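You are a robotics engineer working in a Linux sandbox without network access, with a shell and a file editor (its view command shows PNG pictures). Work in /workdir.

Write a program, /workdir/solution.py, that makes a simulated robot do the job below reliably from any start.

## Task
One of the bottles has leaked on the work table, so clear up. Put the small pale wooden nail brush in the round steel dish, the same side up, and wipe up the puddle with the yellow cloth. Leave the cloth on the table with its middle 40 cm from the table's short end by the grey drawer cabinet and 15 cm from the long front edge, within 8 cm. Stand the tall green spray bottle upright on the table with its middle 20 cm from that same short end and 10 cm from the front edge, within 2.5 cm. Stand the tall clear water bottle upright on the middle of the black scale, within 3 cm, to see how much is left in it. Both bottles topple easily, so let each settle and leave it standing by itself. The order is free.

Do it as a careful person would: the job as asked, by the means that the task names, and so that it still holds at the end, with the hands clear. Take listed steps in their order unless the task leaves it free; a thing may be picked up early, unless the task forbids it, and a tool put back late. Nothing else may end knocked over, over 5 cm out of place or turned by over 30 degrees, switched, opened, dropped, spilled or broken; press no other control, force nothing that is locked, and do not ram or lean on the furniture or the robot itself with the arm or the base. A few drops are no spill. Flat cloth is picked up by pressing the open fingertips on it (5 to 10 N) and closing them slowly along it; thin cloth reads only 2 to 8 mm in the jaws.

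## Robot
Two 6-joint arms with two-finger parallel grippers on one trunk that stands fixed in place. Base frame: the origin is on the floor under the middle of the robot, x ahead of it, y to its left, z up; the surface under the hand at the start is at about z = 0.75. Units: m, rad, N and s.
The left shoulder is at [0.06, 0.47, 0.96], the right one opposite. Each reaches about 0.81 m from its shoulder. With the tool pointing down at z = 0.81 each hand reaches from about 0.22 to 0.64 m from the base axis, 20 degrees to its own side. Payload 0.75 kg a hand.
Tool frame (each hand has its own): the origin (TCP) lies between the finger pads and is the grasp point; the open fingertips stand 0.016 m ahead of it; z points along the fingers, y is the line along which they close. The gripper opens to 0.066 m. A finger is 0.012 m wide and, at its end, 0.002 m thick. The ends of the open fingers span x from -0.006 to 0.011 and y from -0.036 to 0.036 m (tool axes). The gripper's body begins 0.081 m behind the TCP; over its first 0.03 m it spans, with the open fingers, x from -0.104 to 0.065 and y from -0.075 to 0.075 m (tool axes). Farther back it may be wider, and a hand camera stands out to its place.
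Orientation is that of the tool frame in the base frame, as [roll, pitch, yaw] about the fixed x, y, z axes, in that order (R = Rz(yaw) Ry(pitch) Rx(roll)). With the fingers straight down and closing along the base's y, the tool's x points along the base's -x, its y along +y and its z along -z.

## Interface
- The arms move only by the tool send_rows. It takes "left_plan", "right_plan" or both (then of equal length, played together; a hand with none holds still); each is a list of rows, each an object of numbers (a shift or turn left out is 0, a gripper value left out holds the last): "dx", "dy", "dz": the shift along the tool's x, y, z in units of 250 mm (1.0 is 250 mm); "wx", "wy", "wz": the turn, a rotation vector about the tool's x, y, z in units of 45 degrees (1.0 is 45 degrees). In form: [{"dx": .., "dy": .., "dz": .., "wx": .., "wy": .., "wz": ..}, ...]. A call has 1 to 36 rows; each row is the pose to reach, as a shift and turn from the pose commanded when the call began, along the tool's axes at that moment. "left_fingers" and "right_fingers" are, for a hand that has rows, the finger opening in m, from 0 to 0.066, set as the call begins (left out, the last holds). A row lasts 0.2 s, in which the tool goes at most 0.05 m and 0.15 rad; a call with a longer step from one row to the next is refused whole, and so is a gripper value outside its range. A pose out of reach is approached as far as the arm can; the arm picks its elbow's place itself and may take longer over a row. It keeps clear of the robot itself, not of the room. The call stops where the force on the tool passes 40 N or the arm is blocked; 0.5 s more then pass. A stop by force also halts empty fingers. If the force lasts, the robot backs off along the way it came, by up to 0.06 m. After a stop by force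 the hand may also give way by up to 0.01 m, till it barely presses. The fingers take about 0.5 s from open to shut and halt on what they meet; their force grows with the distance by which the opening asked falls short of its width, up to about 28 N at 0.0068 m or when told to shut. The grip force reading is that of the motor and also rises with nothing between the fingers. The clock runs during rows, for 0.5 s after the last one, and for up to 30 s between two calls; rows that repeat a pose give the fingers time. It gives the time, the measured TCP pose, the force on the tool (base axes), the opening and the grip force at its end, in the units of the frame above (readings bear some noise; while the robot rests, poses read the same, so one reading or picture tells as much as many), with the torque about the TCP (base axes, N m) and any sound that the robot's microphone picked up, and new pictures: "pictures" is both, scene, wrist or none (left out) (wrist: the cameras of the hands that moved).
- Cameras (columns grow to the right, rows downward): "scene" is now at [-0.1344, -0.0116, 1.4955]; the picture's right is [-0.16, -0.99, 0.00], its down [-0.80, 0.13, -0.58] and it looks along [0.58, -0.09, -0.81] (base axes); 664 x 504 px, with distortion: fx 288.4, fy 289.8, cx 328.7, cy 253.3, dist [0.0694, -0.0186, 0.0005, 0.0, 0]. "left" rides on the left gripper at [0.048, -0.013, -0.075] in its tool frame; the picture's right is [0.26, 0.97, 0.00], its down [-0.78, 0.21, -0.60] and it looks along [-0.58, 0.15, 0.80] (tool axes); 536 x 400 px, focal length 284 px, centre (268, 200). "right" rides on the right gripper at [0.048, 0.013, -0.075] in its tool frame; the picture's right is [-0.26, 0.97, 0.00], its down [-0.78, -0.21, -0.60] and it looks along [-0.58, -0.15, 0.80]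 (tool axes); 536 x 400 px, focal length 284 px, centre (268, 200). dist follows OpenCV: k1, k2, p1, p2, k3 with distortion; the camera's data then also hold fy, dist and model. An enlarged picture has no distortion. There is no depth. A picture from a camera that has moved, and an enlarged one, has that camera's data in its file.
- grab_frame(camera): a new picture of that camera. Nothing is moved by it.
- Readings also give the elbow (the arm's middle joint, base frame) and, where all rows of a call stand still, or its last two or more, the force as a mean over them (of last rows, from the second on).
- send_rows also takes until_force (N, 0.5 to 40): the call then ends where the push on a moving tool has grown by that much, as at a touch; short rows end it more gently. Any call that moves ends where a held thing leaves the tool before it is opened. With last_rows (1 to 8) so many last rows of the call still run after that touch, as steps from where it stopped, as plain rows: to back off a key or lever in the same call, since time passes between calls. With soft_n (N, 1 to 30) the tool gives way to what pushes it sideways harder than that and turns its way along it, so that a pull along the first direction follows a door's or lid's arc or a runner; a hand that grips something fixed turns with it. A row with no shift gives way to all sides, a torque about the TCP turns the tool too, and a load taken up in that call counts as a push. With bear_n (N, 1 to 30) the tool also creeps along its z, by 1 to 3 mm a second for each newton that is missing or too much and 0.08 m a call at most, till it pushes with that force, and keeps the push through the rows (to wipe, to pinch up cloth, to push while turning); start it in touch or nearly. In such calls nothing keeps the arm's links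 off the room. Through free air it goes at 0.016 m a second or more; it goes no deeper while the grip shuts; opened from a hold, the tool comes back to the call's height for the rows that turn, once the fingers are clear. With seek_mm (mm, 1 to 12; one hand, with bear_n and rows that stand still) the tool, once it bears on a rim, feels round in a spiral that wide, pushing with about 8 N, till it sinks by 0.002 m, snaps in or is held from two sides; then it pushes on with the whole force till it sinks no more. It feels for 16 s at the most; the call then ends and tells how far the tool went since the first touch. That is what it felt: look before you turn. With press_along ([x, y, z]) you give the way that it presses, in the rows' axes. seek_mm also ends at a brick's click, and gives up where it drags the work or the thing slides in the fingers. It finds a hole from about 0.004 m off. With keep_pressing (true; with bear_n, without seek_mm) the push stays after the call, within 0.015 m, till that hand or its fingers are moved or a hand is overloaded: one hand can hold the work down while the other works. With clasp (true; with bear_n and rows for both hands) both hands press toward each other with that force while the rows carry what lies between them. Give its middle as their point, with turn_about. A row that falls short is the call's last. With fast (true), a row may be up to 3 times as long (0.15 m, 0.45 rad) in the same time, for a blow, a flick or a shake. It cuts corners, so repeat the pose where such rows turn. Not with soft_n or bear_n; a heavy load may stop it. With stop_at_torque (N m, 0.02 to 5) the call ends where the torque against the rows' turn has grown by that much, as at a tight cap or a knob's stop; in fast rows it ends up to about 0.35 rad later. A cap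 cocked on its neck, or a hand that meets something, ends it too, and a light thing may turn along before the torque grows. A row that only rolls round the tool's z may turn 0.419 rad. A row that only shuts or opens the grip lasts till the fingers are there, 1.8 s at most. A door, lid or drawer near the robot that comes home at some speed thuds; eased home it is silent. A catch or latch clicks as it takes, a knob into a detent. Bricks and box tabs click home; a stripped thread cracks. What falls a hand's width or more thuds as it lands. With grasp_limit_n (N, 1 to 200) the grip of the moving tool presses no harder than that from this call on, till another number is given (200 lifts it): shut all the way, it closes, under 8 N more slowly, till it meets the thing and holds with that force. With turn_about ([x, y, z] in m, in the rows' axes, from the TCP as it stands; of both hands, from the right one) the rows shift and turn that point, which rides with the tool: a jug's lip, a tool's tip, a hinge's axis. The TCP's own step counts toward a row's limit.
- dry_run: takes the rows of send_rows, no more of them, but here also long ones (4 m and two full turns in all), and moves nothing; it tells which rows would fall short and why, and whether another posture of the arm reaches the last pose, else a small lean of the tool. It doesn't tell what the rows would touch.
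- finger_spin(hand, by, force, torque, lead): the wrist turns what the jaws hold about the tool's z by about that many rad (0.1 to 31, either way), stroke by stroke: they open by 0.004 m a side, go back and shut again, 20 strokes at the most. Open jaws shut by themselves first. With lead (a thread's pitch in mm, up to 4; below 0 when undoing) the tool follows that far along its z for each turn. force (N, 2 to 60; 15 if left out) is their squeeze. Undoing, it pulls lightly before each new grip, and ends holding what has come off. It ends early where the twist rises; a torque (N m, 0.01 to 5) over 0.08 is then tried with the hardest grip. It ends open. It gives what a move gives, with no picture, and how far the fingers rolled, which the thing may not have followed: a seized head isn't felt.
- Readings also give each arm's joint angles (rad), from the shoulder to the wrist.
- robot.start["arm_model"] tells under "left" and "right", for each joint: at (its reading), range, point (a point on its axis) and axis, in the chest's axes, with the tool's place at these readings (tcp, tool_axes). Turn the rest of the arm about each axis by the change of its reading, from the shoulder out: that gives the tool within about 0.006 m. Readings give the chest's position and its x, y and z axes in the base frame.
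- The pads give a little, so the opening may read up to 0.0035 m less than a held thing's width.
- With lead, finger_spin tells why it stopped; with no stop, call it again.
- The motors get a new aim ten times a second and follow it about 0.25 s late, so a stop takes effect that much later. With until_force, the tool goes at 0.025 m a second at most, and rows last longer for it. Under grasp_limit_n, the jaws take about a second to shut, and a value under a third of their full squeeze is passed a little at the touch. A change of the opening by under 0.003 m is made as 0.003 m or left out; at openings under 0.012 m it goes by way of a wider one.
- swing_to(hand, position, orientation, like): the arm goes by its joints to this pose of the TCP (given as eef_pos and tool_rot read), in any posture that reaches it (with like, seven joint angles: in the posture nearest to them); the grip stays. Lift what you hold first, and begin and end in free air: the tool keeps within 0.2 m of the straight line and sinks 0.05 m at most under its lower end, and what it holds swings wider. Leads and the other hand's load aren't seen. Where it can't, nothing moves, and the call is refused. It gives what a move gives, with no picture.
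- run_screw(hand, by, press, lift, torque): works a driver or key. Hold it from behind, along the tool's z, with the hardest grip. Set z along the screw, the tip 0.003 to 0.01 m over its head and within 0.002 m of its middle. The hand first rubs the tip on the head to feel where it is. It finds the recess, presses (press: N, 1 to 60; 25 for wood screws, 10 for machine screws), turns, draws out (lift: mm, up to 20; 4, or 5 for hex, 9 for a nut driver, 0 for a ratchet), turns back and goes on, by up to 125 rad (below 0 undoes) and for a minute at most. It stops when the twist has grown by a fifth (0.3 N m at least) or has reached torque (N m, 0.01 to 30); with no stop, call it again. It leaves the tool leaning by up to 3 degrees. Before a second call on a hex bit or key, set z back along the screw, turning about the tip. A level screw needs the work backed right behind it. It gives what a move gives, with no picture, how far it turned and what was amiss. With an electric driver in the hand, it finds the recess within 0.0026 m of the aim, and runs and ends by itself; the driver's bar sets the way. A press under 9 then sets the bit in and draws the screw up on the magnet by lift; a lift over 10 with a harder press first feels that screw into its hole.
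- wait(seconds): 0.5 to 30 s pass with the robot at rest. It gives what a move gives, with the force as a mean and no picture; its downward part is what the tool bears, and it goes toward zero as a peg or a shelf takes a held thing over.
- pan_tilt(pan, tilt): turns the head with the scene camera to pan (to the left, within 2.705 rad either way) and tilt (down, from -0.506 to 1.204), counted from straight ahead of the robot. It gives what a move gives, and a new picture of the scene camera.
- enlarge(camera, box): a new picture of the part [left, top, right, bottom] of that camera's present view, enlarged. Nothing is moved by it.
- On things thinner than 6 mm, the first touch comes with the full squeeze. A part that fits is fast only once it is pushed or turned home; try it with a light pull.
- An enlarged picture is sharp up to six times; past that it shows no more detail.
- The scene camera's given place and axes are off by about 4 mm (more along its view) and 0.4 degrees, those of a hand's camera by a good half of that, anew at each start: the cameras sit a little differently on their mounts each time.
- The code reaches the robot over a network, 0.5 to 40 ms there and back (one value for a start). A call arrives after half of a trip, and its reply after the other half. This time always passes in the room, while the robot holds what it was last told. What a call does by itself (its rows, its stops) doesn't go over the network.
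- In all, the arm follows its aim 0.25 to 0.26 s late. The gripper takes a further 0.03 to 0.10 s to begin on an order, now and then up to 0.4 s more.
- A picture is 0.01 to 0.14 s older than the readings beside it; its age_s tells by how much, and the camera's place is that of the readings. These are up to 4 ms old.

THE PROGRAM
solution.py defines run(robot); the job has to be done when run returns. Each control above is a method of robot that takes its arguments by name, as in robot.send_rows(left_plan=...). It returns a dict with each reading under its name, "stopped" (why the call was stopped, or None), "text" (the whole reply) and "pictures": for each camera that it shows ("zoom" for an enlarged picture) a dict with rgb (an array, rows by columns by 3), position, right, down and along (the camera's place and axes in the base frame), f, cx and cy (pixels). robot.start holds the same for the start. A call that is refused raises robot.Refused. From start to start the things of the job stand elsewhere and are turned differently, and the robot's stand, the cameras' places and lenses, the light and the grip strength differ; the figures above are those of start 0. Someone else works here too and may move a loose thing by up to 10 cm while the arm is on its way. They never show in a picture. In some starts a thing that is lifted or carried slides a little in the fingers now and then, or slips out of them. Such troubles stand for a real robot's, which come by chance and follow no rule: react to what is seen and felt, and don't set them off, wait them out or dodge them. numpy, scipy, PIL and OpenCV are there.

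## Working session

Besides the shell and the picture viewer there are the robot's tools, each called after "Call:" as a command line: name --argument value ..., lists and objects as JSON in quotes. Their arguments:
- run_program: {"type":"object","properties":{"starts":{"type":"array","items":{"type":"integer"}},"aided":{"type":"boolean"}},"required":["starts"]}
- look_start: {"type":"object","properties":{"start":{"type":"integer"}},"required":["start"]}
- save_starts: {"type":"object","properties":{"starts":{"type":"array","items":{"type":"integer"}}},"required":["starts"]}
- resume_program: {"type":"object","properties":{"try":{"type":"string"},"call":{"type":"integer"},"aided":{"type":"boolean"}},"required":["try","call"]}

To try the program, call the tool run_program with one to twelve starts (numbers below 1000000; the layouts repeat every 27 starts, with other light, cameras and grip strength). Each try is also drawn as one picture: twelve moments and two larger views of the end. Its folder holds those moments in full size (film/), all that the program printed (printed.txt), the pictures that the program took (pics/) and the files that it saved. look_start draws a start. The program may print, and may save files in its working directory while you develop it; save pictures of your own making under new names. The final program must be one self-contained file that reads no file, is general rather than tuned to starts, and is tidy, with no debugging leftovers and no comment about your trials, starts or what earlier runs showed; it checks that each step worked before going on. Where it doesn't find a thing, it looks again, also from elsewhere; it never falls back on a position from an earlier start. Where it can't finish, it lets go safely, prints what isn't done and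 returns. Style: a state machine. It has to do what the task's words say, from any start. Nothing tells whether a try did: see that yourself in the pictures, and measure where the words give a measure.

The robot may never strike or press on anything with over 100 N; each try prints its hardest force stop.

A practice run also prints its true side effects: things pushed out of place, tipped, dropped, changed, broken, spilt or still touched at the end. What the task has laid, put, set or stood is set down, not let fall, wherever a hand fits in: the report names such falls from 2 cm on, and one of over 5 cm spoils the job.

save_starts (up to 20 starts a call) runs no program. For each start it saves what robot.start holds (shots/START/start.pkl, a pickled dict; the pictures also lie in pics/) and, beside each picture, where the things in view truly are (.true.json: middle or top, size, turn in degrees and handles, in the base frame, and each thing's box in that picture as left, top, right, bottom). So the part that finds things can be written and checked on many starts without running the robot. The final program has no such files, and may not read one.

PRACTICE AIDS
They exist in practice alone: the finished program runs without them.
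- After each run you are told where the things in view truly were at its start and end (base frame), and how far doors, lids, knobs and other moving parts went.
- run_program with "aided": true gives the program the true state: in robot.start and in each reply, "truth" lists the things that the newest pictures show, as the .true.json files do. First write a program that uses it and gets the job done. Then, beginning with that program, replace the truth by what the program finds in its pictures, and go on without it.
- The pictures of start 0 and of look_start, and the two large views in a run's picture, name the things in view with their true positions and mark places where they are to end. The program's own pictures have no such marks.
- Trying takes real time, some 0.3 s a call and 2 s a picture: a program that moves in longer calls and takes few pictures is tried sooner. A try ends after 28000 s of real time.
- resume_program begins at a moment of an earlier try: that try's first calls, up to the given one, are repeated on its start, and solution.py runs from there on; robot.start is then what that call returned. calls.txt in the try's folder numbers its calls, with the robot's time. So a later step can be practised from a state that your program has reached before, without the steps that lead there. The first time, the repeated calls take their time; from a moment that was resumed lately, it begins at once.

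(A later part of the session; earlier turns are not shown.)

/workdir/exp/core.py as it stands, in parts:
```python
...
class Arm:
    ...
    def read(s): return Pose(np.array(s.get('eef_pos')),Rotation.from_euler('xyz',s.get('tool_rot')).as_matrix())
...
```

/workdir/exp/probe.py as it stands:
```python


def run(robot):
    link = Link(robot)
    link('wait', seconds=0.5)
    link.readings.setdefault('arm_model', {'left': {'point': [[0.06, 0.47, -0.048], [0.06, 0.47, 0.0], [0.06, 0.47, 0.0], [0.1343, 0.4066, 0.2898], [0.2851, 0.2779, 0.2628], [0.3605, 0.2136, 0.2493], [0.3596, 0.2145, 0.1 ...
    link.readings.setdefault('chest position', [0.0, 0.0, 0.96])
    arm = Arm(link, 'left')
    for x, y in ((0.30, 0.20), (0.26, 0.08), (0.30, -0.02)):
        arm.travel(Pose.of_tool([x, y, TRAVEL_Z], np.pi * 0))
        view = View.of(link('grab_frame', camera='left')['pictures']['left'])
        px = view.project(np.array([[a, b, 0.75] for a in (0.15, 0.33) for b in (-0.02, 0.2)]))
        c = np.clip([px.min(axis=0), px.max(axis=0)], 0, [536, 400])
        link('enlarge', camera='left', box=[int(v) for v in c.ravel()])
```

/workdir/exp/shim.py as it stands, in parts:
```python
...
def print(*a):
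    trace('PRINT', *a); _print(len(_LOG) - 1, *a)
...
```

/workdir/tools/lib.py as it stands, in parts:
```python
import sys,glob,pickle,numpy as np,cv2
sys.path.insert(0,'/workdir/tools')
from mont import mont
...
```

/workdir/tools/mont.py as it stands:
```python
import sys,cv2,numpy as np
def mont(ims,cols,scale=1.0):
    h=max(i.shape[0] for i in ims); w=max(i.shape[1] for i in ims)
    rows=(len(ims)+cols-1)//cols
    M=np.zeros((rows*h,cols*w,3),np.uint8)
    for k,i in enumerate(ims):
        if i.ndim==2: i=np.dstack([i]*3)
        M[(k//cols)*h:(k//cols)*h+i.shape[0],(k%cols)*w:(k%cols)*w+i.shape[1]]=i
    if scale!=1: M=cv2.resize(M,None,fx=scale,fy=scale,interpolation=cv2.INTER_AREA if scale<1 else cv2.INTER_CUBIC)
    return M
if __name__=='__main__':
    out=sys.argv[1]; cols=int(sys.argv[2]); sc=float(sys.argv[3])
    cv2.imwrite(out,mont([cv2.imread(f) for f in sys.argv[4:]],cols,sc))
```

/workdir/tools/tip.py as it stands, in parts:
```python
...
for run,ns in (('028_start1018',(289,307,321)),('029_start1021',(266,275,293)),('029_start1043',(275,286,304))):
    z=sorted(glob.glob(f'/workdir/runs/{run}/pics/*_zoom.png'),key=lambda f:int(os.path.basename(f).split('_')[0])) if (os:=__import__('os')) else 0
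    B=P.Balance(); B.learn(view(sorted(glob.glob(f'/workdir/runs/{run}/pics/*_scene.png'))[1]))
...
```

View /workdir/v/b.png

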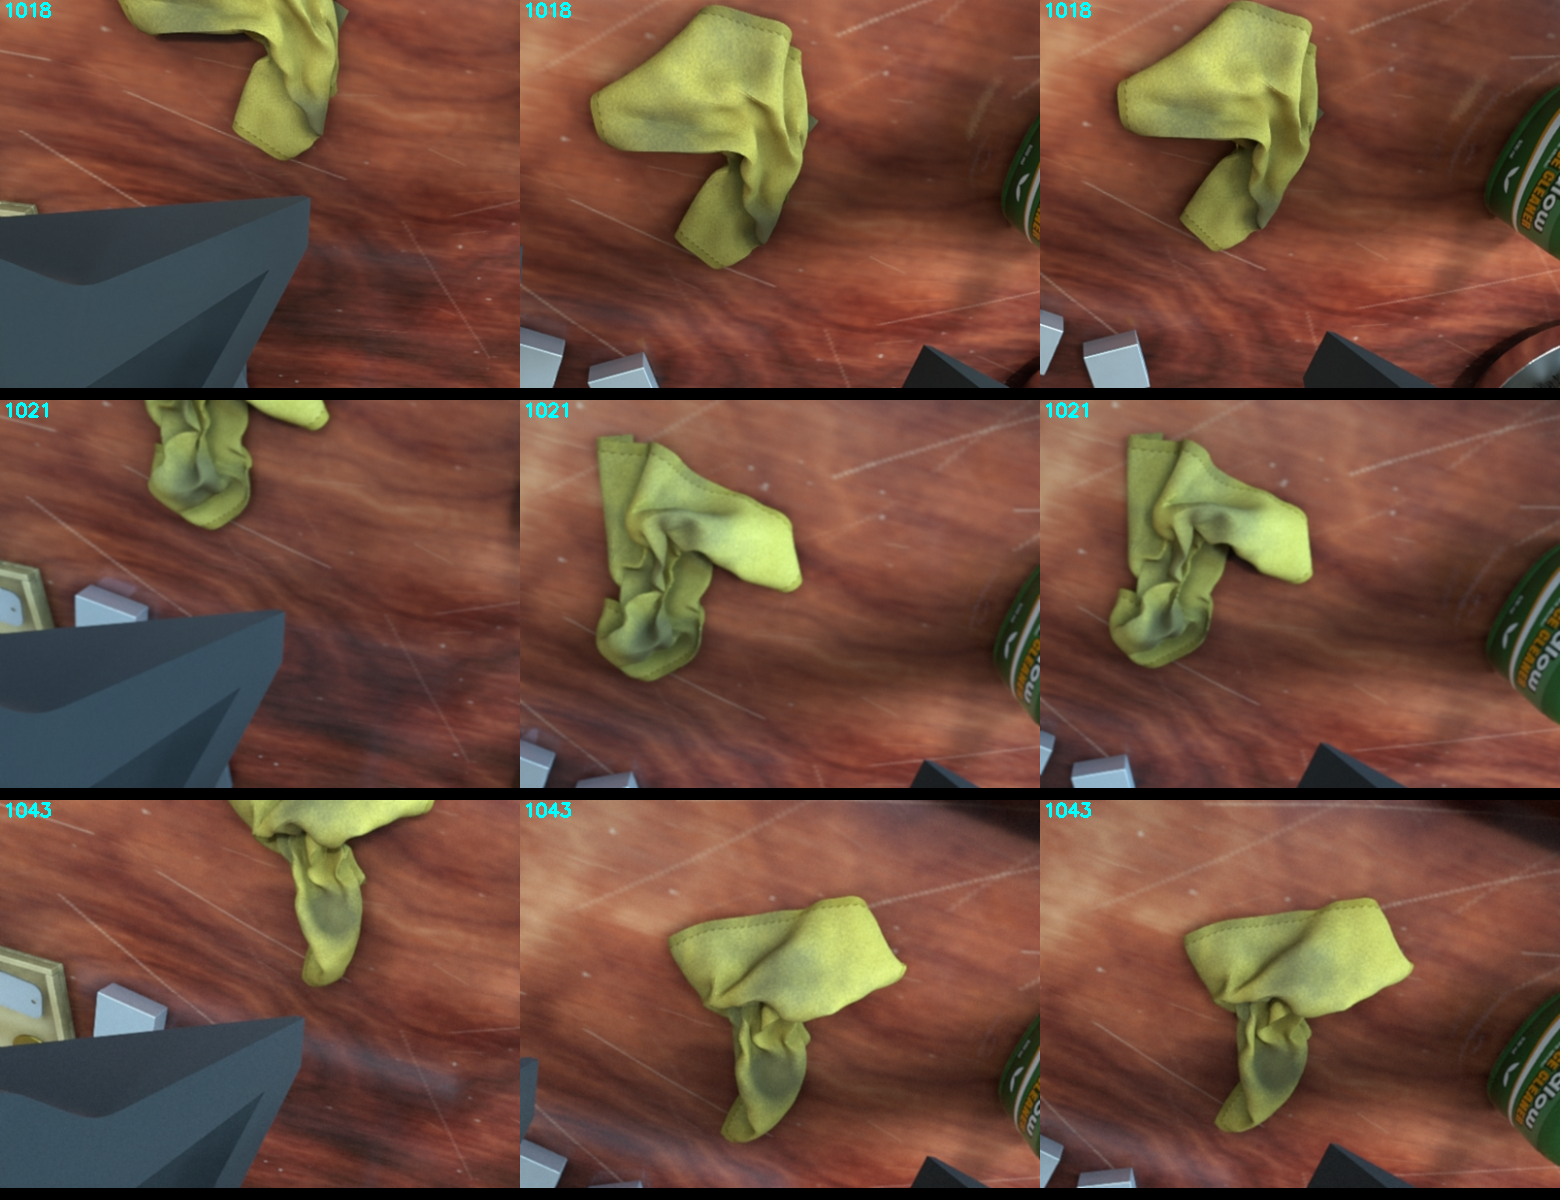

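```bash
cd /workdir && python - <<'E'
s=open('exp/probe.py').read()
s=s.replace("((0.30, 0.20), (0.26, 0.08), (0.30, -0.02))","((0.30, 0.14), (0.24, 0.20))").replace("np.pi * 0))","0.0, -0.4))")
open('exp/probe.py','w').write(s)
E
cat exp/final_a.py exp/probe.py > solution.py; tail -8 solution.py | cut -c1-120
```

```text
    link.readings.setdefault('chest position', [0.0, 0.0, 0.96])
    arm = Arm(link, 'left')
    for x, y in ((0.30, 0.14), (0.24, 0.20)):
        arm.travel(Pose.of_tool([x, y, TRAVEL_Z], 0.0, -0.4))
        view = View.of(link('grab_frame', camera='left')['pictures']['left'])
        px = view.project(np.array([[a, b, 0.75] for a in (0.15, 0.33) for b in (-0.02, 0.2)]))
        c = np.clip([px.min(axis=0), px.max(axis=0)], 0, [536, 400])
        link('enlarge', camera='left', box=[int(v) for v in c.ravel()])
```

Call:
resume_program --try "028_start1018" --call 291

```text
start 1018: the program ran to its end; ended at 287 s after 7 calls; force stops 0; side effects: none; picture: runs/033_start1018/film.png
truly, at the start (base frame, m): soot brush middle [0.29, 0.292, 0.767], turned -74.0 degrees; dish top [0.444, 0.451, 0.764], turned 163.0 degrees; yellow wiping cloth middle [0.548, 0.228, 0.751], its own corners [[0.459, 0.321, 0.751], [0.454, 0.144, 0.752], [0.631, 0.137, 0.751], [0.637, 0.314, 0.751]], 100% lying open; work table front strip top [0.3, -0.04, 0.75], turned -90.0 degrees; surface cleaner middle [0.321, 0.012, 0.862], turned 0.0 degrees; water bottle middle [0.34, -0.08, 0.856], turned -90.0 degrees; kitchen scale pan top [0.328, -0.24, 0.768], turned -90.0 degrees; surface cleaner trigger middle [0.291, 0.012, 0.93], turned to -0.0 degrees (shut 0.0, open 20.0); lid middle [0.34, -0.08, 0.96], turned -90.0 degrees; aluminium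 block middle [0.472, 0.025, 0.76], turned -101.0 degrees; steel tag middle [0.477, -0.067, 0.755], turned -99.0 degrees; aluminium block middle [0.484, 0.093, 0.76], turned -63.0 degrees; steel parts dish middle [0.444, 0.451, 0.771], turned 163.0 degrees; steel tag middle [0.477, -0.133, 0.755], turned -84.0 degrees; kitchen scale middle [0.31, -0.24, 0.759], turned -90.0 degrees; brass disc middle [0.527, -0.057, 0.755], turned -90.0 degrees
truly, at the end (base frame, m): soot brush middle [0.447, 0.445, 0.781], turned -38.0 degrees; dish top [0.444, 0.451, 0.764], turned 163.0 degrees; yellow wiping cloth middle [0.309, 0.129, 0.76], its own corners [[0.309, 0.102, 0.751], [0.275, 0.134, 0.751], [0.368, 0.113, 0.752], [0.292, 0.176, 0.751]], 31% lying open; work table front strip top [0.3, -0.04, 0.75], turned -90.0 degrees; surface cleaner middle [0.275, 0.322, 0.862], turned 0.0 degrees; water bottle middle [0.326, -0.244, 0.874], turned -90.0 degrees; surface cleaner trigger middle [0.244, 0.323, 0.93], turned to -0.0 degrees (shut 0.0, open 20.0); lid middle [0.326, -0.244, 0.978], turned -90.0 degrees; tray side clamp middle [0.341, -0.635, 0.976], slid to 0.0 (shut 0.0, open 0.064); aluminium block middle [0.484, 0.093, 0.76], turned -63.0 degrees; kitchen scale tare button middle [0.224, -0.295, 0.769], slid to -0.0 (shut 0.0, open 0.002); aluminium block middle [0.472, 0.025, 0.76], turned -101.0 degrees; kitchen scale middle [0.31, -0.24, 0.759], turned -90.0 degrees; steel parts dish middle [0.444, 0.451, 0.771], turned 163.0 degrees; laptop tray middle [0.382, -0.838, 0.985], turned to -0.0 degrees (shut 0.0, open 40.0); laptop middle [0.57, -0.425, 0.759], turned -90.0 degrees
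truly, parts that move: surface cleaner trigger turns from 0 (shut) to 20 (open) degrees: -0 at the start, -0 to -0 on the way, -0 at the end; tray side clamp slides from 0 (shut) to 64 (open) mm: 0 at the start, 0 to 0 on the way, 0 at the end; kitchen scale tare button slides from 0 (shut) to 2 (open) mm: -0 at the start, -0 to -0 on the way, -0 at the end; laptop tray turns from 0 (shut) to 40 (open) degrees: -0 at the start, -0 to -0 on the way, -0 at the end
```

Call:
resume_program --try "029_start1021" --call 273

```text
start 1021: the program ran to its end; ended at 269 s after 7 calls; force stops 0; side effects: none; picture: runs/034_start1021/film.png
truly, at the start (base frame, m): soot brush middle [0.299, 0.185, 0.767], turned 116.0 degrees; dish top [0.532, 0.394, 0.764], turned -154.0 degrees; yellow wiping cloth middle [0.548, 0.178, 0.751], its own corners [[0.459, 0.271, 0.751], [0.454, 0.094, 0.752], [0.631, 0.087, 0.751], [0.637, 0.264, 0.751]], 100% lying open; work table front strip top [0.3, -0.09, 0.75], turned -90.0 degrees; surface cleaner middle [0.381, 0.091, 0.862], turned 0.0 degrees; water bottle middle [0.34, -0.13, 0.856], turned -90.0 degrees; kitchen scale pan top [0.328, -0.29, 0.768], turned -90.0 degrees; lid middle [0.34, -0.13, 0.96], turned -90.0 degrees; surface cleaner trigger middle [0.35, 0.091, 0.93], turned to -0.0 degrees (shut 0.0, open 20.0); steel parts dish middle [0.532, 0.394, 0.771], turned -154.0 degrees; aluminium block middle [0.484, 0.043, 0.76], turned -63.0 degrees; aluminium block middle [0.472, -0.025, 0.76], turned -101.0 degrees; steel tag middle [0.477, -0.117, 0.755], turned -99.0 degrees; kitchen scale middle [0.31, -0.29, 0.759], turned -90.0 degrees; steel tag middle [0.477, -0.183, 0.755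], turned -84.0 degrees; brass disc middle [0.527, -0.107, 0.755], turned -90.0 degrees
truly, at the end (base frame, m): soot brush middle [0.534, 0.391, 0.781], turned 135.0 degrees; dish top [0.532, 0.394, 0.764], turned -154.0 degrees; yellow wiping cloth middle [0.313, 0.05, 0.761], its own corners [[0.303, 0.111, 0.751], [0.259, 0.02, 0.751], [0.342, 0.035, 0.752], [0.285, 0.062, 0.751]], 29% lying open; work table front strip top [0.3, -0.09, 0.75], turned -90.0 degrees; surface cleaner middle [0.278, 0.27, 0.862], turned 1.0 degrees; water bottle middle [0.323, -0.294, 0.874], turned -90.0 degrees; surface cleaner trigger middle [0.247, 0.269, 0.93], turned to -0.0 degrees (shut 0.0, open 20.0); lid middle [0.323, -0.294, 0.978], turned -90.0 degrees; tray side clamp middle [0.34, -0.685, 0.976], slid to 0.0 (shut 0.0, open 0.064); kitchen scale tare button middle [0.224, -0.345, 0.769], slid to -0.0 (shut 0.0, open 0.002); kitchen scale middle [0.31, -0.29, 0.759], turned -90.0 degrees; aluminium block middle [0.484, 0.043, 0.76], turned -63.0 degrees; aluminium block middle [0.472, -0.025, 0.76], turned -101.0 degrees; laptop middle [0.57, -0.475, 0.759], turned -90.0 degrees; steel tag middle [0.477, -0.249, 0.755], turned -73.0 degrees
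truly, parts that move: surface cleaner trigger turns from 0 (shut) to 20 (open) degrees: -0 at the start, -0 to -0 on the way, -0 at the end; tray side clamp slides from 0 (shut) to 64 (open) mm: 0 at the start, 0 to 0 on the way, 0 at the end; kitchen scale tare button slides from 0 (shut) to 2 (open) mm: -0 at the start, -0 to -0 on the way, -0 at the end
```

```bash
cd /workdir && cp exp/final_a.py solution.py && md5sum solution.py && tail -3 solution.py && python - <<'E'
import sys,json,os; sys.path.insert(0,'/workdir/tools')
from lib import *
ims=[]
for run in ('033_start1018','034_start1021'):
    z=sorted(glob.glob(f'/workdir/runs/{run}/pics/*_zoom.png'),key=lambda f:int(os.path.basename(f).split('_')[0]))[-2:]
    for f in z:
        im=cv2.imread(f); s=min(600/im.shape[1],450/im.shape[0]); im=cv2.resize(im,None,fx=s,fy=s,interpolation=cv2.INTER_AREA)
        c=np.zeros((450,600,3),np.uint8); c[:im.shape[0],:im.shape[1]]=im
        cv2.putText(c,run[9:],(3,16),0,0.6,(255,255,0),2); ims.append(c)
cv2.imwrite('/workdir/v/b.png',mont(ims,2,1.0))
# errors of the last 13 tries: (dx,dy) of the stand, spray, water, cloth, brush, dish
T={1014:((.05,.05),(.376,.273),(.427,-.289),(.418,.062),(.618,.391),(.625,.382)),
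1015:((0,0),(.326,.22),(.381,-.336),(.361,.024),(.476,.315),(.48,.31)),
1017:((0,.05),(.325,.267),(.376,-.293),(.358,.071),(.498,.389),(.5,.388)),
1018:((-.05,.1),(.275,.322),(.326,-.244),(.309,.129),(.447,.445),(.444,.451)),
1019:((0,.1),(.33,.318),(.371,-.244),(.367,.134),(.594,.444),(.59,.443)),
1020:((0,0),(.323,.22),(.378,-.345),(.356,.012),(.557,.34),(.56,.33)),
1021:((-.05,.05),(.278,.27),(.323,-.294),(.313,.05),(.534,.391),(.532,.394)),
1022:((.05,.05),(.375,.275),(.424,-.295),(.385,.071),(.664,.414),(.669,.41)),
1023:((.05,.05),(.376,.27),(.427,-.294),(.441,.083),(.698,.405),(.695,.408)),
1024:((0,.05),(.327,.27),(.378,-.29),(.368,.084),(.57,.387),(.578,.386)),
1025:((0,.1),(.318,.326),(.373,-.239),(.359,.105),(.487,.463),(.486,.46)),
1026:((0,0),(.326,.223),(.371,-.342),(.364,.037),(.617,.344),(.614,.338)),
1043:((-.05,.05),(.277,.272),(.319,-.294),(.312,.101),(.506,.402),(.508,.397))}
for k,v in T.items():
    d,s,w,c,b,di=map(np.array,v); n=lambda a:round(1e3*np.linalg.norm(a))
    print(k,n(s-d-(.32,.22)),n(w-d-(.378,-.34)),n(c-d-(.37,.02)),n(b-di))
E
cat runs/02[6-9]_*/printed.txt | sort | uniq -c
```

```text
246a8baf80e22104f8f2340e0655219c  solution.py

def run(robot):
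    Job(robot).run()
1014 7 1 8 11
1015 6 5 10 6
1017 6 4 12 2
1018 5 4 14 7
1019 10 8 14 4
1020 3 5 16 10
1021 8 6 21 4
1022 7 6 35 6
1023 6 4 25 4
1024 7 0 14 8
1025 6 5 19 3
1026 7 7 18 7
1043 7 10 32 5
     27 The job is done.
      3 approach: the brush is no longer where it was
      1 carry: the spray bottle has slid in the fingers
      4 pinch: the cloth is not in the fingers
```

View /workdir/v/b.png

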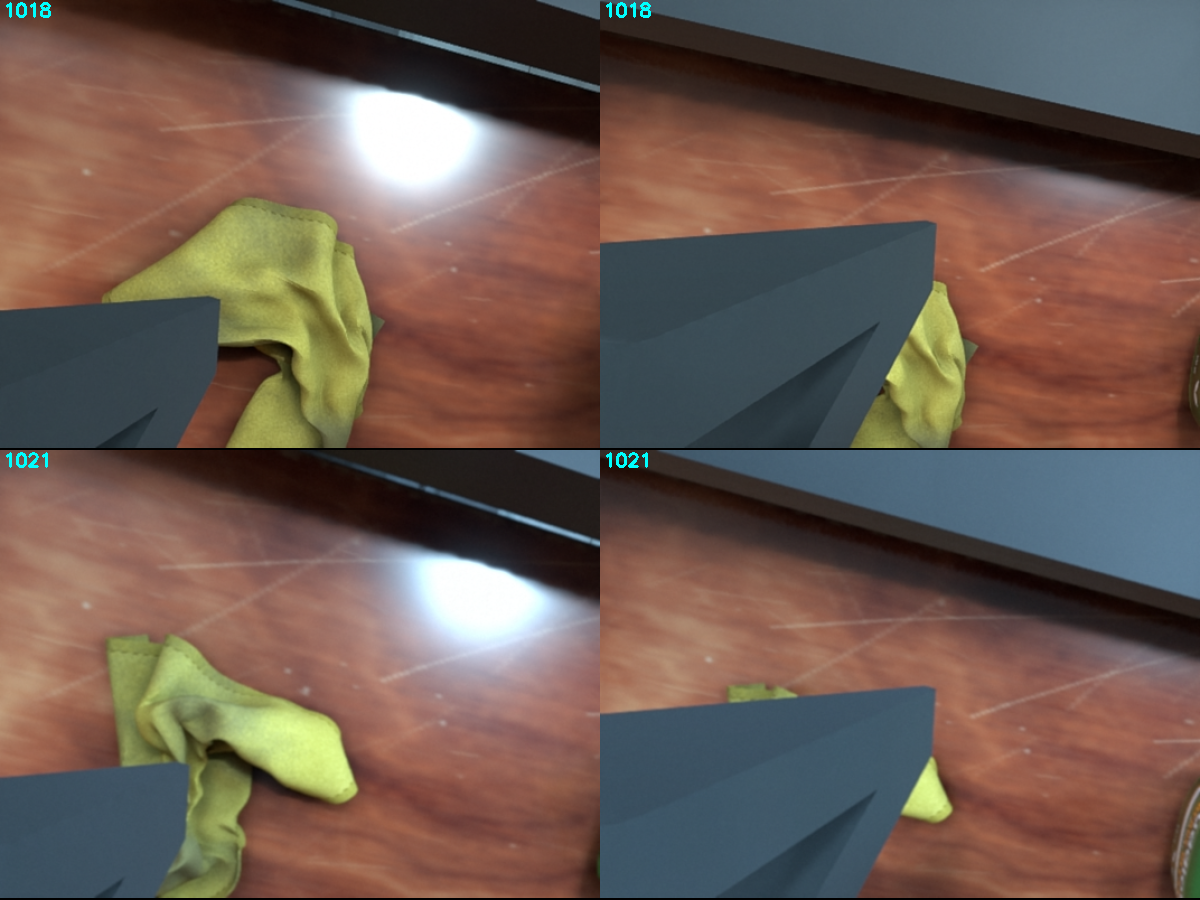

